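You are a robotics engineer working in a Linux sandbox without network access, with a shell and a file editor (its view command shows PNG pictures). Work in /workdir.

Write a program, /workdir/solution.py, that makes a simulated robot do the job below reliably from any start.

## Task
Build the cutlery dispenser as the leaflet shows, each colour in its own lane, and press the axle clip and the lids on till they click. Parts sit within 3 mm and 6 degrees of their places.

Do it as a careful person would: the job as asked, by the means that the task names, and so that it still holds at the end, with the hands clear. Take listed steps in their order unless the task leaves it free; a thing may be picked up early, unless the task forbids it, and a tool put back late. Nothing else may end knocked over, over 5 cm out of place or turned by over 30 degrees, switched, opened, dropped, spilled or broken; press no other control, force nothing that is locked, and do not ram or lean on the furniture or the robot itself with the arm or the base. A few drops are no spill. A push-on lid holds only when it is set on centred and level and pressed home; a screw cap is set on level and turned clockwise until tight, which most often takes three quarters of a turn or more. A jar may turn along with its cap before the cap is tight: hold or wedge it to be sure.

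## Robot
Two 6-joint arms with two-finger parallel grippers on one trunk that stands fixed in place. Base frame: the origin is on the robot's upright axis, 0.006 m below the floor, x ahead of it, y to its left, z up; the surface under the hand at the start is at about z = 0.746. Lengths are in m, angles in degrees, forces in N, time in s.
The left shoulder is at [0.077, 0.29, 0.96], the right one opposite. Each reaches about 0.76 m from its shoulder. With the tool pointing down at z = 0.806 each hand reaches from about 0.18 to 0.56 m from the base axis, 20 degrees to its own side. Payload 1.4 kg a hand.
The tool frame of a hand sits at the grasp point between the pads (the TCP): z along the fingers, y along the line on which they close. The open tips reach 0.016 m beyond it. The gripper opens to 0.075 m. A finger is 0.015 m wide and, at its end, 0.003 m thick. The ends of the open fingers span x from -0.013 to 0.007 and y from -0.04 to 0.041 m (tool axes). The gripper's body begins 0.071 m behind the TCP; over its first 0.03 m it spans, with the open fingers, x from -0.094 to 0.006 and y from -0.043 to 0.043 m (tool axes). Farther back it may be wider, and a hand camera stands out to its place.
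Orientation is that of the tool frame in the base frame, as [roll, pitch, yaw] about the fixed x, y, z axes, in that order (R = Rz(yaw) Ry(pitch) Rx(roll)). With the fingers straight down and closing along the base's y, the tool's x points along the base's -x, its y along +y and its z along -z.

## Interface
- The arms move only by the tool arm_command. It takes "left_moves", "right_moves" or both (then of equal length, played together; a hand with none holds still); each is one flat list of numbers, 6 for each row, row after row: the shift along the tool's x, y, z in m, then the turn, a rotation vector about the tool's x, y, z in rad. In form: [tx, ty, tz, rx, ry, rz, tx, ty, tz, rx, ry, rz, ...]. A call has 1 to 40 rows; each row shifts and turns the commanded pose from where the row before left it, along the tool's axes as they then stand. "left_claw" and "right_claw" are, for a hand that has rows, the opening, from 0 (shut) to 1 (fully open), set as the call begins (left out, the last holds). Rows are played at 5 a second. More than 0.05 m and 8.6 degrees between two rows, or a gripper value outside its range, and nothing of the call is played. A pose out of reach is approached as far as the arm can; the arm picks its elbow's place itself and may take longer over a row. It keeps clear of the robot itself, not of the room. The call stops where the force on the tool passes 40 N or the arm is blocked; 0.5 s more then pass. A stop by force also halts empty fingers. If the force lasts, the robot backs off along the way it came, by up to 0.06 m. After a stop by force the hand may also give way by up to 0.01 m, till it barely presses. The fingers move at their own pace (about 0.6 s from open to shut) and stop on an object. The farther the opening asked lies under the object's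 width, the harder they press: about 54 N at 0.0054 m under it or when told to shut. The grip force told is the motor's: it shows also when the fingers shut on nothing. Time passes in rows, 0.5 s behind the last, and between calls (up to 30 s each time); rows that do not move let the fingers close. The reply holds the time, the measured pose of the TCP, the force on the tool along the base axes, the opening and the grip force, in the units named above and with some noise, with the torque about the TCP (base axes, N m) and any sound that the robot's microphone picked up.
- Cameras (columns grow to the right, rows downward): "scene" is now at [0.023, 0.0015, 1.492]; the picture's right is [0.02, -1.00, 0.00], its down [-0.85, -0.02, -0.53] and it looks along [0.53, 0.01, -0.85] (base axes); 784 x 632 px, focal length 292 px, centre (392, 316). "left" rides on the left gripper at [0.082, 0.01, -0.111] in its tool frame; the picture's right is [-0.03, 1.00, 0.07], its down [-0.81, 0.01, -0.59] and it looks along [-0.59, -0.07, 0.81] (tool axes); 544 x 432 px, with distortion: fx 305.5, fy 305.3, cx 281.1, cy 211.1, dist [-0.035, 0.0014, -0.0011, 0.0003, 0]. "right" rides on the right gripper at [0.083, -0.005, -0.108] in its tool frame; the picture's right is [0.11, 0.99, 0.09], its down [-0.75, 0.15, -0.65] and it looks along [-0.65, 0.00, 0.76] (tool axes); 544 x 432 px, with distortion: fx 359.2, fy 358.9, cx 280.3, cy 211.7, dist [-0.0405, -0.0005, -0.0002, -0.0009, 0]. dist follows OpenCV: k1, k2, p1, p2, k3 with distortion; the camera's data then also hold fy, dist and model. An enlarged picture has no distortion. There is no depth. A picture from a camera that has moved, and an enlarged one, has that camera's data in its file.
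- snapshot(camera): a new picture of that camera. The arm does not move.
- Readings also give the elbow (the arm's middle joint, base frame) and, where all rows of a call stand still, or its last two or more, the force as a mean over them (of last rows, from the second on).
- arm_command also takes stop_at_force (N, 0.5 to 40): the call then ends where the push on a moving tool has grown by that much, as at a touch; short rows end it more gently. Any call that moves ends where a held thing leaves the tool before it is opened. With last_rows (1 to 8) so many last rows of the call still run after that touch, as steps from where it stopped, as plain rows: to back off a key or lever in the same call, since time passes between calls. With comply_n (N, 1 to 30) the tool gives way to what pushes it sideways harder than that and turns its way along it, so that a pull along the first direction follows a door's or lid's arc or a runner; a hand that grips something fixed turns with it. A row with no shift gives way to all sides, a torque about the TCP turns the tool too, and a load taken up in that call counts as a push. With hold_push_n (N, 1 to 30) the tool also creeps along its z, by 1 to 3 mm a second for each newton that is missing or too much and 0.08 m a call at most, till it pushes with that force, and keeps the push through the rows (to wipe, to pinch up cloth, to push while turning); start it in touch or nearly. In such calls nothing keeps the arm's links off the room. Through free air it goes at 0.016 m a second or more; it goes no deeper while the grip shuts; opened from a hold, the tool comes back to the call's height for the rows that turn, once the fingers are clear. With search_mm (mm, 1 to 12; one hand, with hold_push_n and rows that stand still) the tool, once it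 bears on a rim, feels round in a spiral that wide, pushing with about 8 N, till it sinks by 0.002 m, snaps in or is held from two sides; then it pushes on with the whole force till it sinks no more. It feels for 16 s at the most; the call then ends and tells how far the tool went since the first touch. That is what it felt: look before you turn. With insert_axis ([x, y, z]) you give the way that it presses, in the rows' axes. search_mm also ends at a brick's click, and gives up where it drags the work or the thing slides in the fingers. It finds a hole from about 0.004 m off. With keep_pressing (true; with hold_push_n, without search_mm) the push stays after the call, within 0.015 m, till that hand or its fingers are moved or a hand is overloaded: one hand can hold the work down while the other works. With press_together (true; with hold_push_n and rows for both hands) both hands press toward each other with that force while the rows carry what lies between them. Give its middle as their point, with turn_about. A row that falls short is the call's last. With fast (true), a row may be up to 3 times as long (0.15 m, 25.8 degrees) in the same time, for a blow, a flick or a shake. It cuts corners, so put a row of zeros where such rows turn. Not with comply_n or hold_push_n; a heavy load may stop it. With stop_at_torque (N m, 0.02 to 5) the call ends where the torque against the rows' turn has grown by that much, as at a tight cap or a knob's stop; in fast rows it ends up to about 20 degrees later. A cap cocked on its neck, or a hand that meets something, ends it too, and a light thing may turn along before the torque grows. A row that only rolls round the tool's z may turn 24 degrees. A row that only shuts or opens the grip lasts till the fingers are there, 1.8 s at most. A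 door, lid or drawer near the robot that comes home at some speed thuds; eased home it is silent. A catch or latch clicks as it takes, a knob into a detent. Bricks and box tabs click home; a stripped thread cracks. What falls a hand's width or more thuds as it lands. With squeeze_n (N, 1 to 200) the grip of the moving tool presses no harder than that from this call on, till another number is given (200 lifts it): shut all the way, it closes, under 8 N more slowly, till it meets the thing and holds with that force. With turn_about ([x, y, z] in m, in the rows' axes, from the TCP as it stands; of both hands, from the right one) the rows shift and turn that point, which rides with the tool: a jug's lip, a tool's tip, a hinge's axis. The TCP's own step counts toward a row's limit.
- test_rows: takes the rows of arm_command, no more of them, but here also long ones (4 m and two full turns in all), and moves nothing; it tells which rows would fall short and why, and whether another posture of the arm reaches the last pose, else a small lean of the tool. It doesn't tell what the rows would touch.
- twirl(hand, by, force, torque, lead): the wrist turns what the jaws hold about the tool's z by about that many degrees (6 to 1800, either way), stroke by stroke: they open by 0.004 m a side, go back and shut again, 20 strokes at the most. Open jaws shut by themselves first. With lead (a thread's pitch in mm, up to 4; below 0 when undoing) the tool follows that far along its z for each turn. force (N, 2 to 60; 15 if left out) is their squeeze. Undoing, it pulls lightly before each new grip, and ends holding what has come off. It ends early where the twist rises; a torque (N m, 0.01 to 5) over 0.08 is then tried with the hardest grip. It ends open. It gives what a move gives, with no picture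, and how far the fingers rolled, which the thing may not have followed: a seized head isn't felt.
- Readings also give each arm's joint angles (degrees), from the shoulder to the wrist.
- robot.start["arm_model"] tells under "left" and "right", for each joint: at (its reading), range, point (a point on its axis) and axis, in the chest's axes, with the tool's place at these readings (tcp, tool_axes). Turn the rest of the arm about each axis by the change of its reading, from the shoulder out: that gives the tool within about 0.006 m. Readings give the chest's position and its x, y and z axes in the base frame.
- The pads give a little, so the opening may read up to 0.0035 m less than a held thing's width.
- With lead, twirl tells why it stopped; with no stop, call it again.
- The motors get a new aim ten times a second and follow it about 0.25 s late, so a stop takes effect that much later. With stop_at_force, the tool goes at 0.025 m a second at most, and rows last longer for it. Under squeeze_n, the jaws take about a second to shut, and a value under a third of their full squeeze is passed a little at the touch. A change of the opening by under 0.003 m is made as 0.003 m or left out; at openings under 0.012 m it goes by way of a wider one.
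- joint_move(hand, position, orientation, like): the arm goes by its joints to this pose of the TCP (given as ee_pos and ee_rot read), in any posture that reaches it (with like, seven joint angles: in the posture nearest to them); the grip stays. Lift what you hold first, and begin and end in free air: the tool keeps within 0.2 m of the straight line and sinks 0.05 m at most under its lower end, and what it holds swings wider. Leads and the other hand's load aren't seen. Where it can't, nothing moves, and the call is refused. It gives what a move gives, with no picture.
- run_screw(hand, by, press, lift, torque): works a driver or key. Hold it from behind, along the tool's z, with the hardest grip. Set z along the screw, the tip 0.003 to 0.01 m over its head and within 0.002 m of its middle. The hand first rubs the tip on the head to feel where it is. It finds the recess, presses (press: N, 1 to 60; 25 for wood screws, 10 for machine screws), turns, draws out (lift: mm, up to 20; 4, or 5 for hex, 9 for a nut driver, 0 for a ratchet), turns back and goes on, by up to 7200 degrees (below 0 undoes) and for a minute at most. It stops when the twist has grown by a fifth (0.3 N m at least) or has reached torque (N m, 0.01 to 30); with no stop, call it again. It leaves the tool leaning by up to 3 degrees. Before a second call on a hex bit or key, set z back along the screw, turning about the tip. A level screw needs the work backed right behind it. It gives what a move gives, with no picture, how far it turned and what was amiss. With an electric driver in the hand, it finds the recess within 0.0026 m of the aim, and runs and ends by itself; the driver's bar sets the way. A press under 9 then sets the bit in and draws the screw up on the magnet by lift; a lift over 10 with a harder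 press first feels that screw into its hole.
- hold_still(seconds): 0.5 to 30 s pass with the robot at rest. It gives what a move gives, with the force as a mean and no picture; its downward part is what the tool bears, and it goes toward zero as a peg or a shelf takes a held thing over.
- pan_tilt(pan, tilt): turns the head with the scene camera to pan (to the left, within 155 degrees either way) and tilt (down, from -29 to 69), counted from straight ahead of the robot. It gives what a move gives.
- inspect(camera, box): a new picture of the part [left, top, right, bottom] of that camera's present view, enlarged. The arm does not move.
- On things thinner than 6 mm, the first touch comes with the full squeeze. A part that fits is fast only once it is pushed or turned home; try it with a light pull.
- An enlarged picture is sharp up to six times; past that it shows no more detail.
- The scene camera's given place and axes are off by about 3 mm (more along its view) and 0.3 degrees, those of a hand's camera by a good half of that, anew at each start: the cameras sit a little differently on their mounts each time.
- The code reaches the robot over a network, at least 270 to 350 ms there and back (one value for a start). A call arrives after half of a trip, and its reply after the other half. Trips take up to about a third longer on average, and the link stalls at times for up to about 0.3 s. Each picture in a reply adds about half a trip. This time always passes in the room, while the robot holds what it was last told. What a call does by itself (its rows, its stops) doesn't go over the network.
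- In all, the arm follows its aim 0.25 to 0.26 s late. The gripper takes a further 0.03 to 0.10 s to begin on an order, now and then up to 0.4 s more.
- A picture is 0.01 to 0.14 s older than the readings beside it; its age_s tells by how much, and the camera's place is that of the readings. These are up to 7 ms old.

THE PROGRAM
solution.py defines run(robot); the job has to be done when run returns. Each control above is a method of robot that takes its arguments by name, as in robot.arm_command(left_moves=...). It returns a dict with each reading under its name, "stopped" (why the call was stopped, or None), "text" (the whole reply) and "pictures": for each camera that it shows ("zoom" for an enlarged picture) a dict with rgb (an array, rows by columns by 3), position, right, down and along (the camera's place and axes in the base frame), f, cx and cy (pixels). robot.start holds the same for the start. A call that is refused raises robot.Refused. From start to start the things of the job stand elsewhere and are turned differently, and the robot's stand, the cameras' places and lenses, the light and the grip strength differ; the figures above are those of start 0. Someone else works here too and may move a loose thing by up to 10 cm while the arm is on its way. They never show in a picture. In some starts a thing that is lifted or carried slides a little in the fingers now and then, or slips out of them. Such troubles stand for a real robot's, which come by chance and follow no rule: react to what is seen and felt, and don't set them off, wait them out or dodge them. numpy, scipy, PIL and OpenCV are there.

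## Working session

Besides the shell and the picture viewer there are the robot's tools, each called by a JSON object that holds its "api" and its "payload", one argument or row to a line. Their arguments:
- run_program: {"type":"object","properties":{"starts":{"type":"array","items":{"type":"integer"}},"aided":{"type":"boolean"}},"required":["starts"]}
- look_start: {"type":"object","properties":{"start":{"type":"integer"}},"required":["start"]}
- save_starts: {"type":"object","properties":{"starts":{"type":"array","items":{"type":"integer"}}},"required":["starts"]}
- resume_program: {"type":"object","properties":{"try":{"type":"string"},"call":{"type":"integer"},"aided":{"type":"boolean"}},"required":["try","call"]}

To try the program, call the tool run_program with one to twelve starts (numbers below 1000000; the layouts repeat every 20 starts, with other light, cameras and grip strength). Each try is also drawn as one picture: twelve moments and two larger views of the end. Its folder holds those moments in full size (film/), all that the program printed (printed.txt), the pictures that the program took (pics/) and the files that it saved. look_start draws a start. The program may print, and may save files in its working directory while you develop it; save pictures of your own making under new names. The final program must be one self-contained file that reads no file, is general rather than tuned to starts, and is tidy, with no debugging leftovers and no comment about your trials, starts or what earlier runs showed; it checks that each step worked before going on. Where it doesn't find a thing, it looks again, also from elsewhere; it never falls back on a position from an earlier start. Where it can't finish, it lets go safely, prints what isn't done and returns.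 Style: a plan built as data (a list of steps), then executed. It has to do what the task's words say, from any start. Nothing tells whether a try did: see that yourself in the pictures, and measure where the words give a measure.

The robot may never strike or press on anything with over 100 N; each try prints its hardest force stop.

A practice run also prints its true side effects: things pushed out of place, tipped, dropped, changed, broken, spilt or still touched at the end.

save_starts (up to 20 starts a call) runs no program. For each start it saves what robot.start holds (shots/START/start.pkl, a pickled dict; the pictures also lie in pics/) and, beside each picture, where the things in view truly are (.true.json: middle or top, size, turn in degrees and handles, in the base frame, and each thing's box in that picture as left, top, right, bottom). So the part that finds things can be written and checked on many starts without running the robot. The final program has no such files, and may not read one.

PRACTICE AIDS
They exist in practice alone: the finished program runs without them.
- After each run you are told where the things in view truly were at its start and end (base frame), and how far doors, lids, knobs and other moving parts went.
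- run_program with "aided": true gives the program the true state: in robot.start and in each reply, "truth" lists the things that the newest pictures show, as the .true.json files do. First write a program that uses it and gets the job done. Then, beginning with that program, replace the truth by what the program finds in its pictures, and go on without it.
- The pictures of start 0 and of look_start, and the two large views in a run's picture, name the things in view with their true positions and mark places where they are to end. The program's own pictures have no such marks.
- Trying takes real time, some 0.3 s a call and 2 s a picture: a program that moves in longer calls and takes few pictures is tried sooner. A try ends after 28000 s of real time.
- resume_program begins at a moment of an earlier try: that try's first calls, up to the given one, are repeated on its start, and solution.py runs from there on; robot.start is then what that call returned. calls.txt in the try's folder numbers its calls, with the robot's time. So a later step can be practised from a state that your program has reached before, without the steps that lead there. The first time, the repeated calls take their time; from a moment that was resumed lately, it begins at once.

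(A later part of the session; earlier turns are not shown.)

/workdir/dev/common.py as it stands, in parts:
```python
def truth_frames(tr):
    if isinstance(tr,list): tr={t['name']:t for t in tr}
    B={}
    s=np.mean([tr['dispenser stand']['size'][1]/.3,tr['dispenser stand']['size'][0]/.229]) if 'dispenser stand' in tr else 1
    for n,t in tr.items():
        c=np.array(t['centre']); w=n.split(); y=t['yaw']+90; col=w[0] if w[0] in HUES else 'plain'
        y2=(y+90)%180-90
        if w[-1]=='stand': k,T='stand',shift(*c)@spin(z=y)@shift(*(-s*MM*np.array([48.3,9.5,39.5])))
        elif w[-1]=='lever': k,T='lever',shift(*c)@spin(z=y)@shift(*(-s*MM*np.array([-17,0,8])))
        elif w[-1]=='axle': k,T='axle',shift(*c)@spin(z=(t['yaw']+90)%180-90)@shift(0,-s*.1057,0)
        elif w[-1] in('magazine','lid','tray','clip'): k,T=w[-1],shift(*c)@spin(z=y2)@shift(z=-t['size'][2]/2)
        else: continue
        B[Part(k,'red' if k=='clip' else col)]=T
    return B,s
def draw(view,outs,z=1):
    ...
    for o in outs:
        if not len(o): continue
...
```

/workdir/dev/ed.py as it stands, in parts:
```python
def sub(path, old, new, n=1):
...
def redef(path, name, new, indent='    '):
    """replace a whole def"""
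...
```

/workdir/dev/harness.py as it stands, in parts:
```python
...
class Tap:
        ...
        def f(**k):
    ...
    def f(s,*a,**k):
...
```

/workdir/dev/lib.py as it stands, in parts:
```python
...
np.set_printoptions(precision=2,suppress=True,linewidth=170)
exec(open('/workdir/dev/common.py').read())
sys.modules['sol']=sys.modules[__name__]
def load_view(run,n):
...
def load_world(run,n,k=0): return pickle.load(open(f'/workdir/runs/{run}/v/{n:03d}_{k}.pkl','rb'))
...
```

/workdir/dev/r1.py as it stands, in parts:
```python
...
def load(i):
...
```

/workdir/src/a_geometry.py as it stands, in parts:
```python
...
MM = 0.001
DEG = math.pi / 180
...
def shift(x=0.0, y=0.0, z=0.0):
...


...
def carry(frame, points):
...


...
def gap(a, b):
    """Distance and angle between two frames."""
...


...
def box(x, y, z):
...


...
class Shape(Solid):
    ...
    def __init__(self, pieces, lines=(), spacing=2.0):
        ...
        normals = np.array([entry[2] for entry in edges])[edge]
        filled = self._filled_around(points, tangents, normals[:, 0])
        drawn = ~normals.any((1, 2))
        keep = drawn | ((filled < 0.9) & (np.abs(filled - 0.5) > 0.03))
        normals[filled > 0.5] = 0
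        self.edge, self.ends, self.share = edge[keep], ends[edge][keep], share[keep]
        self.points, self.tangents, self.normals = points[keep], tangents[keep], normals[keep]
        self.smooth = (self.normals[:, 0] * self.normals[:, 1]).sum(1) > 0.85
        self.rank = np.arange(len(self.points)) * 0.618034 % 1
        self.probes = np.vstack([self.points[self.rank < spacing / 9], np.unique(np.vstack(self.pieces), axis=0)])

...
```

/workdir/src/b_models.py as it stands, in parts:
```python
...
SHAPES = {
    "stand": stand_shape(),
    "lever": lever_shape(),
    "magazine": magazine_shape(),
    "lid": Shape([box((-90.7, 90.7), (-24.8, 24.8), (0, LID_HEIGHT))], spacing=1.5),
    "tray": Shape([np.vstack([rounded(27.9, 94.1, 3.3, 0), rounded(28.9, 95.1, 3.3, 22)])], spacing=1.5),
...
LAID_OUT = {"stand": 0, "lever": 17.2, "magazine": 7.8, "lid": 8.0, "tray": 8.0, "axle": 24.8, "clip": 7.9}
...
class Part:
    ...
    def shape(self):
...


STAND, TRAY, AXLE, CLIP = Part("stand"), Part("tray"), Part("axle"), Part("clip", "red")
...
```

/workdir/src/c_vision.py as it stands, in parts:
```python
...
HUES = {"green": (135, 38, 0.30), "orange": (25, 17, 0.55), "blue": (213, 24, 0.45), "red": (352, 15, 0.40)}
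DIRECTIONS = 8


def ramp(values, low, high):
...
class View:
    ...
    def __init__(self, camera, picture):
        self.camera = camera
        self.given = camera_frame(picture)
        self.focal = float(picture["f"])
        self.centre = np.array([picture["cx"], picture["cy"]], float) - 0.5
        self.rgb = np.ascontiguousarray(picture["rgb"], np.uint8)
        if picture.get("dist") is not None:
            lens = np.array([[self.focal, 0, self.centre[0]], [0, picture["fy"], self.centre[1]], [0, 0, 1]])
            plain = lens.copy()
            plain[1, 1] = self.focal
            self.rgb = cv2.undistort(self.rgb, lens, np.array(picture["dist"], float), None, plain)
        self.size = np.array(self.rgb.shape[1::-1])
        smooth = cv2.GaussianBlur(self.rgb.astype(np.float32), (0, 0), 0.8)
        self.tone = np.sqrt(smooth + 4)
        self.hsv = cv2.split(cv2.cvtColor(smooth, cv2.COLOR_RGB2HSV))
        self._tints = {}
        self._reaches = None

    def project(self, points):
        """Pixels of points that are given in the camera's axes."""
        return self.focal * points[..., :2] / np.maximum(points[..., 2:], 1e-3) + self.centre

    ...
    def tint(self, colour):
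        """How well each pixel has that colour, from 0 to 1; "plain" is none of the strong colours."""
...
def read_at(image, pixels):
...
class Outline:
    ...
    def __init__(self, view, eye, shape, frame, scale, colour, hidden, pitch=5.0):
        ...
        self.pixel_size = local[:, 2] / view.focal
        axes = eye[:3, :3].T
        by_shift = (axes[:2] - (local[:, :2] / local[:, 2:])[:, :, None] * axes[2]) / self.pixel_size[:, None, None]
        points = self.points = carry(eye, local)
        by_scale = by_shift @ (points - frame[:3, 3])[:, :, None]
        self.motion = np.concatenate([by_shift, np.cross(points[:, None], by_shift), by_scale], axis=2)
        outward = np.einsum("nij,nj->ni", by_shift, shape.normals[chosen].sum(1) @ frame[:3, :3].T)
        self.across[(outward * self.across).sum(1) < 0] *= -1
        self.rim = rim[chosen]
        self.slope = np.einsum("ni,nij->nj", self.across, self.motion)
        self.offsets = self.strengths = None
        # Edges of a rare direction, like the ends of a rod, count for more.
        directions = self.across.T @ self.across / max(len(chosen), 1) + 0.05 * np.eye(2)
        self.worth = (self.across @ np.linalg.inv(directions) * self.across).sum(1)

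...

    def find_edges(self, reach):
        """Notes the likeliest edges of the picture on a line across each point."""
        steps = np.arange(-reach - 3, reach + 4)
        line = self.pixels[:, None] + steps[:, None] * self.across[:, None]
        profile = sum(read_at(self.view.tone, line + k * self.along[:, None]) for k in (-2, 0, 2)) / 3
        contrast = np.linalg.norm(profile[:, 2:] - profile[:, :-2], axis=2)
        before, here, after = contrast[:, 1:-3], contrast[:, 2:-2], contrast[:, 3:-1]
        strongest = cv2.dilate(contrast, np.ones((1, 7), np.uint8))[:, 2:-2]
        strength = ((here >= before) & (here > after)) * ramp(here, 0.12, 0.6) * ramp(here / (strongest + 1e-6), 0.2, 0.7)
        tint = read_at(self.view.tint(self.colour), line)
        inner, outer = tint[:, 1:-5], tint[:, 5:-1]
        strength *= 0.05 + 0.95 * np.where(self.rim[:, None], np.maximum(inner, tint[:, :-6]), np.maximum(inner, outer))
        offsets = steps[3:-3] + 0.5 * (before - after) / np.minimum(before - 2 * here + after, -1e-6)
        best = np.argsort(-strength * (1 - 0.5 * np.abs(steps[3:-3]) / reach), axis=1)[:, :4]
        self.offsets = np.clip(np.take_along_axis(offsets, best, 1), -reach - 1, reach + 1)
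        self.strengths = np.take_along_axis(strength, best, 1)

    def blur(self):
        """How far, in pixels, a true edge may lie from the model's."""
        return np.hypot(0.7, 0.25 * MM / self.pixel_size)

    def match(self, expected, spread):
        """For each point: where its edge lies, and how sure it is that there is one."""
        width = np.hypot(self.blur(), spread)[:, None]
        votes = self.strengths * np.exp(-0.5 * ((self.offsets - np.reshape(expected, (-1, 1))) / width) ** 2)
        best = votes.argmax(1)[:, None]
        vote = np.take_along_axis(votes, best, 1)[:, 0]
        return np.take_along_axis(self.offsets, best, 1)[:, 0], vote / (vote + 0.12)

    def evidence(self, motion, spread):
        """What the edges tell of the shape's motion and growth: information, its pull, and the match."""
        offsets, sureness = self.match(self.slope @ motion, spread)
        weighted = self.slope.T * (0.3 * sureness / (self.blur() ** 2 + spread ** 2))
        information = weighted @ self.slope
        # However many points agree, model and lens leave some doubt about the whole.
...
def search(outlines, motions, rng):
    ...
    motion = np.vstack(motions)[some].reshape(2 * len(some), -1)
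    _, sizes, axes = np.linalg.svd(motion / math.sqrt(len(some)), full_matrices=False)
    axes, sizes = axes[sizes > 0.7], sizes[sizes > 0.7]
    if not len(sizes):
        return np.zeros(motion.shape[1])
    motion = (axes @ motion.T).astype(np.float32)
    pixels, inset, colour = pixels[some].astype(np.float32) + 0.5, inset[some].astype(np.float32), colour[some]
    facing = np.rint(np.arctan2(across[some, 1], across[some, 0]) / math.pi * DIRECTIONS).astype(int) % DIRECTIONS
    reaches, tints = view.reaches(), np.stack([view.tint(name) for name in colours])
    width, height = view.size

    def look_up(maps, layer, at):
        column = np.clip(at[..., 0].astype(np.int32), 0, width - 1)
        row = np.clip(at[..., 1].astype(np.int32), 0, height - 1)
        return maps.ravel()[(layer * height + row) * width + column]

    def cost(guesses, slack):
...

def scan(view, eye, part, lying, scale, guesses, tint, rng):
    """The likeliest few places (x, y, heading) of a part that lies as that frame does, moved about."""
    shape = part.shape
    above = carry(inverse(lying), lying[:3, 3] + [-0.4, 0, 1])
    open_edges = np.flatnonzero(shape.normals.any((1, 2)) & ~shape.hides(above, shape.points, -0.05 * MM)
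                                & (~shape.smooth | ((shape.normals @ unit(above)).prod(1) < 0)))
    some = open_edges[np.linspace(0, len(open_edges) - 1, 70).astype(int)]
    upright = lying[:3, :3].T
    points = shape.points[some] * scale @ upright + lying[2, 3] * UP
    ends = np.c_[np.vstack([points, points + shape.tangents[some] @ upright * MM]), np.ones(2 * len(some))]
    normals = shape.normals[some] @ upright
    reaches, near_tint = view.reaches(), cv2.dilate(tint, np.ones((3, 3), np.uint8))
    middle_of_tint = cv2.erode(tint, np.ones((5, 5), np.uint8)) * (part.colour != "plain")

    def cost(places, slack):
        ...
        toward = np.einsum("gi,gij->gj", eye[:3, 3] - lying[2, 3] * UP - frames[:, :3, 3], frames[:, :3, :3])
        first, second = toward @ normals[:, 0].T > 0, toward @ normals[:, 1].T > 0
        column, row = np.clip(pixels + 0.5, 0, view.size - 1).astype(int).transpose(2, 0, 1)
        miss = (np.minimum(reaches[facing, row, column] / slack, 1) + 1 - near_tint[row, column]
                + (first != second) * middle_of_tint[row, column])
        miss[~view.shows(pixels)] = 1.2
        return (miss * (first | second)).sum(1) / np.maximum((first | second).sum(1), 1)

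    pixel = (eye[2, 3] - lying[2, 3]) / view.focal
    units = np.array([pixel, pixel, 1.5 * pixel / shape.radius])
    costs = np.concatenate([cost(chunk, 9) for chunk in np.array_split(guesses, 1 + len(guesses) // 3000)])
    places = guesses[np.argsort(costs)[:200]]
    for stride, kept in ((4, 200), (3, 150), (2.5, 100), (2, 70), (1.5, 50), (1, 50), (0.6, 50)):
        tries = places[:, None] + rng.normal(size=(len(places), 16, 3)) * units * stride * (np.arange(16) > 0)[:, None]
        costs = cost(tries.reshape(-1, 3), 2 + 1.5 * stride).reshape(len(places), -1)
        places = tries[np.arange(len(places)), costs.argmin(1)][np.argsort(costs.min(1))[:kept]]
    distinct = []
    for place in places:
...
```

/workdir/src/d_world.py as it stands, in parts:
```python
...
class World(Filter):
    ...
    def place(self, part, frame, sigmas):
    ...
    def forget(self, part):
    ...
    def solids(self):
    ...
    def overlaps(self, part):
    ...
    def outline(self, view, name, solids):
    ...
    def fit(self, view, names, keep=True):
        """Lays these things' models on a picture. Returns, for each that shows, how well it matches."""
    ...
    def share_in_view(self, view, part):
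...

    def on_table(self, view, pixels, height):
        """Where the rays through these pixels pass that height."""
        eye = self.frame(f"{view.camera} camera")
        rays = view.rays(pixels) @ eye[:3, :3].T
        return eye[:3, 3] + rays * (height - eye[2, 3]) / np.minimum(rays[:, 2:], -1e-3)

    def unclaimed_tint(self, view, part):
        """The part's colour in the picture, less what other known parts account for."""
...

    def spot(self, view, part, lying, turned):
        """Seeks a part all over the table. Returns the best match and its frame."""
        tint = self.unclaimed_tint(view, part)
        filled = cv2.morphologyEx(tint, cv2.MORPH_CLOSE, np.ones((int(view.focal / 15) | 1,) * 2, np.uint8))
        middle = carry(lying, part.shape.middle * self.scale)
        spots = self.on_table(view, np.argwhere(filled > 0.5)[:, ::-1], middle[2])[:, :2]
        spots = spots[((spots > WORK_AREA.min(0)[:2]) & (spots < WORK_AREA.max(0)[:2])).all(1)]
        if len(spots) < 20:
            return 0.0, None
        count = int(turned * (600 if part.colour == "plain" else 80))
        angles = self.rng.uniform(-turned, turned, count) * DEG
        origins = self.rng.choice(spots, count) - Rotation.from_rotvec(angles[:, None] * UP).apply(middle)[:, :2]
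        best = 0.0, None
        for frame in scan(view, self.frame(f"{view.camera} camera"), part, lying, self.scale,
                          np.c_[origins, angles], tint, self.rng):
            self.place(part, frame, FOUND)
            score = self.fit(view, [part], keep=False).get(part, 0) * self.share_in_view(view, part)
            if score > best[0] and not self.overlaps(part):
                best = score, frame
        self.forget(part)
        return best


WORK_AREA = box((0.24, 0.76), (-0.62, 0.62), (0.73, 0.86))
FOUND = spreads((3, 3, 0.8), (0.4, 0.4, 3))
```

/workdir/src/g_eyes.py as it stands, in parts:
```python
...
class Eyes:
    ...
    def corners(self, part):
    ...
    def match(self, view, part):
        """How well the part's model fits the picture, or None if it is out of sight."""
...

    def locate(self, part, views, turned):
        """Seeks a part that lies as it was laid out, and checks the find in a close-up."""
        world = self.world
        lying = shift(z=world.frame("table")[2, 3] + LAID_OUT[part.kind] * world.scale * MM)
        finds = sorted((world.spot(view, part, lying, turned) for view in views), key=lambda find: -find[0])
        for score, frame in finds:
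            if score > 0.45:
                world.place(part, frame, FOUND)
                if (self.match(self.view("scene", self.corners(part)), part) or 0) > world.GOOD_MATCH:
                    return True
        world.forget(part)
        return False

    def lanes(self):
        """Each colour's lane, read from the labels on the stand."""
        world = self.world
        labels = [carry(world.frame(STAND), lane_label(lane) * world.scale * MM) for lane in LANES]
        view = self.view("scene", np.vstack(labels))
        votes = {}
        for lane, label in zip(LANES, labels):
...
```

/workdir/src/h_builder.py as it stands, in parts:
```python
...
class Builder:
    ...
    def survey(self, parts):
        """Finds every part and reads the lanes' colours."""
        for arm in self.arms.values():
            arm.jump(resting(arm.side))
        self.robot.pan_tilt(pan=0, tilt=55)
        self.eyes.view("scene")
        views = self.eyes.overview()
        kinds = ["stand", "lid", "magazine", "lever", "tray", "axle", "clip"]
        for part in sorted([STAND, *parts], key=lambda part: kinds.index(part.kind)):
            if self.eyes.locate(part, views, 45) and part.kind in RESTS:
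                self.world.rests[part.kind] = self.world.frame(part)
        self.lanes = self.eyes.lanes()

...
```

View /workdir/tmp/m.jpg

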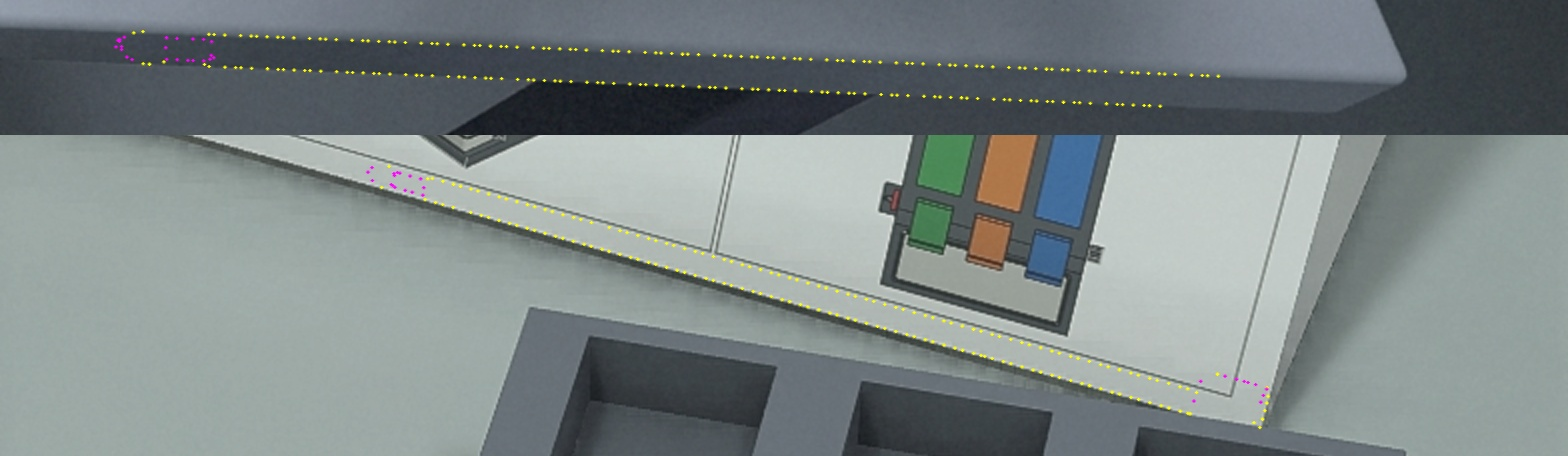

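```bash
cd /workdir && python3 - <<'EOF'
exec(open('dev/ed.py').read())
sub('a','''        self.rank = np''','''        self.emphasis = np.minimum(1, 0.03 / np.linalg.norm(spans, axis=1))[self.edge]
        self.rank = np''')
sub('c','''        self.worth = (self.across @ np.linalg.inv(directions) * self.across).sum(1)''','''        self.worth = np.sqrt((self.across @ np.linalg.inv(directions) * self.across).sum(1) * shape.emphasis[chosen])''')
sub('c','''        # Edges of a rare direction, like the ends of a rod, count for more.''','''        # Short edges and those of a rare direction, like the ends of a rod, count for more.''')
sub('c','''        self._reaches = None

    def project''','''
    def project''')
redef('c','reaches','''
    @functools.cached_property
    def edges(self):
        """The edge pixels and the way that each of them faces."""
        dx, dy = (cv2.Sobel(self.tone, cv2.CV_32F, *order, scale=25) for order in ((1, 0), (0, 1)))
        on_edge = cv2.Canny(dx.astype(np.int16), dy.astype(np.int16), 18, 36, L2gradient=True) > 0
        sine, cosine = (cv2.blur(term.sum(2), (3, 3))[on_edge] for term in (2 * dx * dy, dx * dx - dy * dy))
        return np.argwhere(on_edge)[:, ::-1], np.arctan2(sine, cosine) / 2

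    @functools.cached_property
    def reaches(self):
        """For each of some directions, how far each pixel is from an edge that faces that way."""
        pixels, facing = self.edges
        blanks = np.ones((DIRECTIONS, *self.rgb.shape[:2]), np.uint8)
        for index, blank in enumerate(blanks):
            like = np.abs((facing / math.pi * DIRECTIONS - index + DIRECTIONS / 2) % DIRECTIONS - DIRECTIONS / 2) < 0.9
            blank[pixels[like, 1], pixels[like, 0]] = 0
        return np.array([cv2.distanceTransform(blank, cv2.DIST_L2, 3) for blank in blanks])
''')
sub('c','view.reaches()','view.reaches',0)
sub('c','''def scan(view, eye, part, lying, scale, guesses, tint, rng):''','''def at_height(view, eye, pixels, heights):
    """Where the rays through these pixels pass those heights."""
    rays = view.rays(pixels) @ eye[:3, :3].T
    return eye[:3, 3] + rays * ((heights - eye[2, 3]) / np.minimum(rays[:, 2], -1e-3))[:, None]


def edge_guesses(view, eye, points, tangents, tint, count, rng):
    """Places (x, y, heading) that each lay one of a model's level edges on an edge of the picture."""
    pixels, facing = view.edges
    tinted = np.flatnonzero(tint[pixels[:, 1], pixels[:, 0]] > 0.5)
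    seen = rng.choice(tinted, min(count, 15 * len(tinted)))
    own = rng.choice(np.flatnonzero(np.abs(tangents[:, 2]) < 0.3), len(seen))
    along = np.c_[-np.sin(facing[seen]), np.cos(facing[seen])] * rng.choice([-1, 1], (len(seen), 1))
    spots, ahead = (at_height(view, eye, at, points[own, 2]) for at in (pixels[seen], pixels[seen] + along))
    angles = np.arctan2(*(ahead - spots).T[1::-1]) - np.arctan2(*tangents[own].T[1::-1])
    origins = spots @ [1, 1j, 0] - np.exp(1j * angles) * (points[own] @ [1, 1j, 0])
    inside = ((spots > WORK_AREA.min(0)) & (spots < WORK_AREA.max(0)))[:, :2].all(1)
    return np.c_[origins.real, origins.imag, angles][inside]


def scan(view, eye, part, lying, scale, turned, tint, rng):''')
sub('c','''    some = open_edges[np.linspace(0, len(open_edges) - 1, 70).astype(int)]''','''    emphasis = np.cumsum(np.sqrt(shape.emphasis[open_edges]))
    some = open_edges[np.searchsorted(emphasis, (np.arange(70) + 0.5) / 70 * emphasis[-1])]''')
sub('c','''    pixel = (eye[2, 3] - lying[2, 3]) / view.focal
''','''    guesses = edge_guesses(view, eye, points, shape.tangents[some] @ upright, near_tint, 60000, rng)
    guesses = guesses[np.cos(guesses[:, 2]) >= math.cos(turned * DEG)][:60000 if part.colour == "plain" else 5000]
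    if len(guesses) < 50:
        return []
    pixel = (eye[2, 3] - lying[2, 3]) / view.focal
''')
redef('d','on_table','')
redef('d','spot','''
    def spot(self, view, part, lying, turned):
        """Seeks a part all over the table. Returns the likely frames, each with how well it matches."""
        finds, eye = [], self.frame(f"{view.camera} camera")
        for frame in scan(view, eye, part, lying, self.scale, turned, self.unclaimed_tint(view, part), self.rng):
            self.place(part, frame, FOUND)
            if not self.overlaps(part):
                finds.append((self.fit(view, [part], keep=False).get(part, 0) * self.share_in_view(view, part), frame))
        self.forget(part)
        return finds
''')
redef('g','locate','''
    def locate(self, part, views, turned):
        """Seeks a part that lies as it was laid out, and checks the best finds in close-ups."""
        world = self.world
        lying = shift(z=world.frame("table")[2, 3] + LAID_OUT[part.kind] * world.scale * MM)
        finds = sorted((find for view in views for find in world.spot(view, part, lying, turned)), key=lambda find: -find[0])
        checked = []
        for score, frame in finds[:6]:
            if score > max(0.4, finds[0][0] - 0.12) and all(gap(frame, known)[0] > 0.008 for _, known, _ in checked):
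                world.place(part, frame, FOUND)
                view = self.view("scene", self.corners(part))
                checked.append((world.fit(view, [part], keep=False).get(part, 0), frame, view))
        world.forget(part)
        score, frame, view = max(checked, key=lambda find: find[0], default=(0, None, None))
        if score > world.GOOD_MATCH:
            world.place(part, frame, FOUND)
            self.match(view, part)
        return part in world.parts
''')
sub('h','self.eyes.locate(part, views, 45)','self.eyes.locate(part, views, 60 if part == STAND else 180)')
sub('d','''WORK_AREA = box((0.24, 0.76), (-0.62, 0.62), (0.73, 0.86))
''','')
sub('c','''DIRECTIONS = 8
''','''DIRECTIONS = 8
WORK_AREA = box((0.24, 0.8), (-0.64, 0.64), (0.73, 0.86))
''')
sub('dev/common.py',"(t['yaw']+90)%180-90","t['yaw']+180")
EOF
cd dev; cat > x.py <<'EOF'
from r1 import *
ims=[]
for run,lay in (('016_start22',2),('015_start27',7),('016_start20',0),('013_start22',2)):
    t=load(lay)[1]; B,s=truth_frames(t['things'] if isinstance(t,dict) else t)
    V=[load_view(run,k) for k in(2,3,4)]; n,w=load_world(run,17); w.forget(AXLE); t0=time.time()
    lying = shift(z=w.frame("table")[2, 3] + LAID_OUT['axle'] * w.scale * MM)
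    F=sorted((f for v in V for f in w.spot(v,AXLE,lying,180)),key=lambda f:-f[0]); print(run,round(time.time()-t0,1),[('%.2f'%s,int(gap(f,B[AXLE])[0]/MM)) for s,f in F[:7]])
    w.place(AXLE,B[AXLE],FOUND*2); v=load_view(run,16 if lay==0 else 15); print(w.fit(V[2],[AXLE]),w.fit(v,[AXLE])); o=w.outline(v,AXLE,w.solids()); o.find_edges(5); im=draw(v,[o],2)
    lo=(o.pixels.min(0)*2-30).astype(int).clip(0); hi=(o.pixels.max(0)*2+30).astype(int); ims.append(im[lo[1]:hi[1]])
cv2.imwrite('../tmp/m.jpg',np.vstack(ims[:3]))
EOF
python3 x.py
```

```text
016_start22 3.1 [('0.80', 503), ('0.66', 5), ('0.62', 235), ('0.55', 232), ('0.52', 1061), ('0.51', 450), ('0.48', 1058)]
{Part(kind='axle', colour='plain'): np.float64(0.6638495782089804)} {Part(kind='axle', colour='plain'): np.float64(0.6107741948486868)}
015_start27 3.0 [('0.77', 443), ('0.72', 439), ('0.72', 451), ('0.68', 212), ('0.67', 447), ('0.65', 24), ('0.61', 189)]
{Part(kind='axle', colour='plain'): np.float64(0.6458114816789401)} {Part(kind='axle', colour='plain'): np.float64(0.6190248865521083)}
016_start20 2.8 [('0.81', 425), ('0.77', 422), ('0.67', 12), ('0.63', 275), ('0.56', 422), ('0.50', 435), ('0.37', 835)]
{Part(kind='axle', colour='plain'): np.float64(0.668936486888057)} {Part(kind='axle', colour='plain'): np.float64(0.8200019812025353)}
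013_start22 3.1 [('0.77', 510), ('0.67', 10), ('0.66', 10), ('0.64', 236), ('0.62', 239), ('0.60', 217), ('0.57', 319)]
{Part(kind='axle', colour='plain'): np.float64(0.6326056034878726)} {Part(kind='axle', colour='plain'): np.float64(0.557265915326035)}
```

View /workdir/tmp/m.jpg

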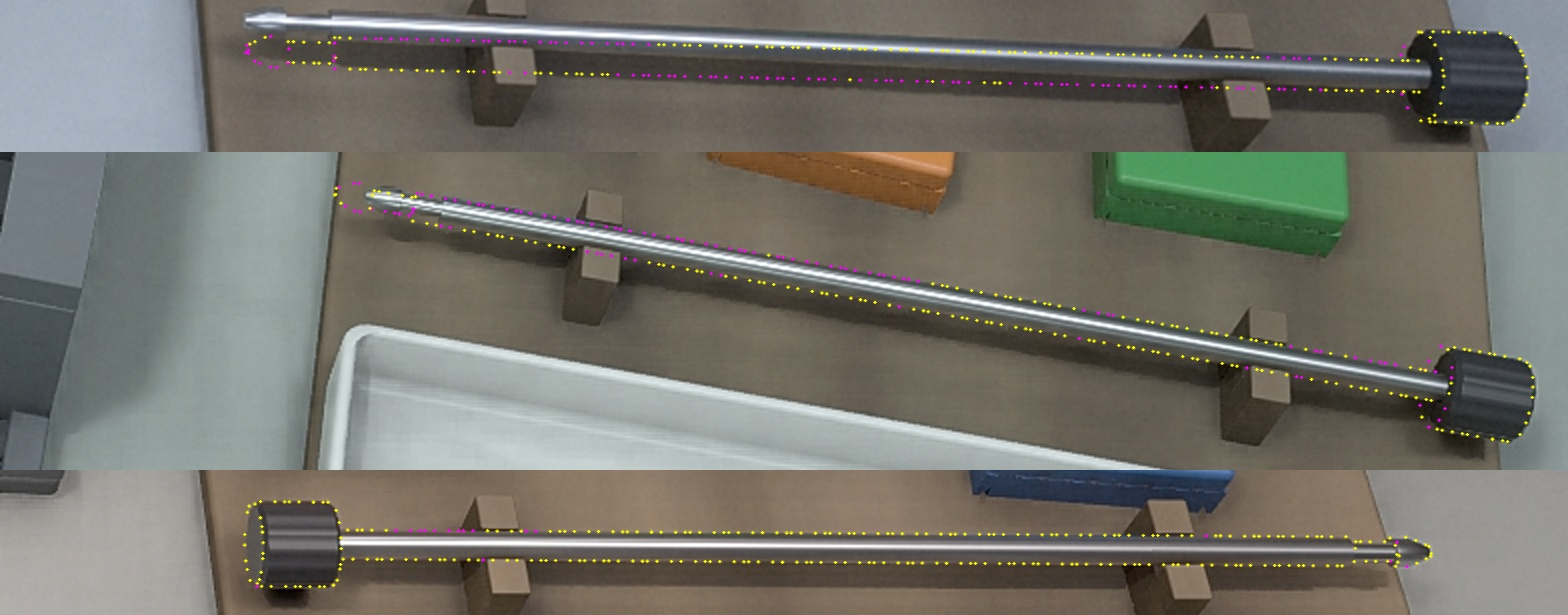

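```bash
cd /workdir && python3 - <<'EOF'
exec(open('dev/ed.py').read())
sub('c','''        self.rim = rim[chosen]
''','''        self.rim = rim[chosen]
        self.bar = shape.shaft[chosen] * scale / self.pixel_size
''')
sub('a','''        self.emphasis =''','''        long = np.linalg.norm(spans, axis=1)[self.edge] > 0.1
        self.shaft = (long & self.smooth) * 2 * np.hypot(self.points[:, 0], self.points[:, 2])
        self.emphasis =''')
redef('c','find_edges','''
    def find_edges(self, reach):
        """Notes the likeliest edges of the picture on a line across each point."""
        steps = np.arange(-reach - 3, reach + 4)
        line = self.pixels[:, None] + steps[:, None] * self.across[:, None]
        contrast = self._contrast(line, slice(None), (-2, 0, 2))
        if self.bar.any():
            contrast[self.bar > 0] = self._bar_contrast(line, self.bar > 0)
        before, here, after = contrast[:, 1:-3], contrast[:, 2:-2], contrast[:, 3:-1]
        strongest = cv2.dilate(contrast, np.ones((1, 7), np.uint8))[:, 2:-2]
        strength = ((here >= before) & (here > after)) * ramp(here, 0.12, 0.6) * ramp(here / (strongest + 1e-6), 0.2, 0.7)
        tint = read_at(self.view.tint(self.colour), line)
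        inner, outer = tint[:, 1:-5], tint[:, 5:-1]
        strength *= 0.05 + 0.95 * np.where(self.rim[:, None], np.maximum(inner, tint[:, :-6]), np.maximum(inner, outer))
        offsets = steps[3:-3] + 0.5 * (before - after) / np.minimum(before - 2 * here + after, -1e-6)
        best = np.argsort(-strength * (1 - 0.5 * np.abs(steps[3:-3]) / reach), axis=1)[:, :4]
        self.offsets = np.clip(np.take_along_axis(offsets, best, 1), -reach - 1, reach + 1)
        self.strengths = np.take_along_axis(strength, best, 1)

    def _contrast(self, line, which, sideways, inward=0.0):
        line = line[which] - np.reshape(inward, (-1, 1, 1)) * self.across[which, None]
        profile = np.mean([read_at(self.view.tone, line + k * self.along[which, None]) for k in sideways], axis=0)
        return np.linalg.norm(profile[:, 2:] - profile[:, :-2], axis=2)

    def _bar_contrast(self, line, which):
        """A shiny rod's outline is faint: it shows as a streaked band of known width on calm ground."""
        width = self.bar[which]

        def streaks(*depths):
            return np.mean([np.tanh(self._contrast(line, which, range(-6, 7, 3), depth) / 0.7) for depth in depths], axis=0)

        borders, inside = streaks(0, width), streaks(*np.outer(np.linspace(0.1, 0.9, 7), width))
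        return np.maximum(0.4 * borders + inside - 0.8 * streaks(-3.5, -2.5, width + 2.5, width + 3.5) - 0.3, 0)
''')
sub('d','''            if not self.overlaps(part):''','''            if not self.overlaps(part) and carry(frame, part.shape.middle)[0] < WORK_AREA[:, 0].max() - 0.07:''')
EOF
cd dev; python3 x.py; python3 -c "
from lib import *
print({k:(s.shaft>0).sum() for k,s in SHAPES.items()})"
```

```text
016_start22 4.0 [('0.84', 5), ('0.73', 232), ('0.69', 235), ('0.67', 221), ('0.57', 1064), ('0.56', 503), ('0.55', 1058)]
{Part(kind='axle', colour='plain'): np.float64(0.8482151346891247)} {Part(kind='axle', colour='plain'): np.float64(0.7727790220799738)}
015_start27 3.3 [('0.74', 189), ('0.74', 192), ('0.71', 199), ('0.71', 199), ('0.68', 195), ('0.54', 1038), ('0.53', 1046)]
{Part(kind='axle', colour='plain'): np.float64(0.7958596898905206)} {Part(kind='axle', colour='plain'): np.float64(0.7230612878182973)}
016_start20 2.8 [('0.83', 13), ('0.69', 422), ('0.65', 435), ('0.54', 845), ('0.51', 834), ('0.51', 835), ('0.50', 831)]
{Part(kind='axle', colour='plain'): np.float64(0.8268856972908131)} {Part(kind='axle', colour='plain'): np.float64(0.856857517324077)}
013_start22 2.7 [('0.83', 10), ('0.75', 230), ('0.69', 238), ('0.69', 233), ('0.67', 218), ('0.56', 1066), ('0.52', 318)]
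{Part(kind='axle', colour='plain'): np.float64(0.7876243443964493)} {Part(kind='axle', colour='plain'): np.float64(0.7031735110383833)}
{'stand': np.int64(0), 'lever': np.int64(0), 'magazine': np.int64(0), 'lid': np.int64(0), 'tray': np.int64(0), 'axle': np.int64(2532), 'clip': np.int64(0)}
```

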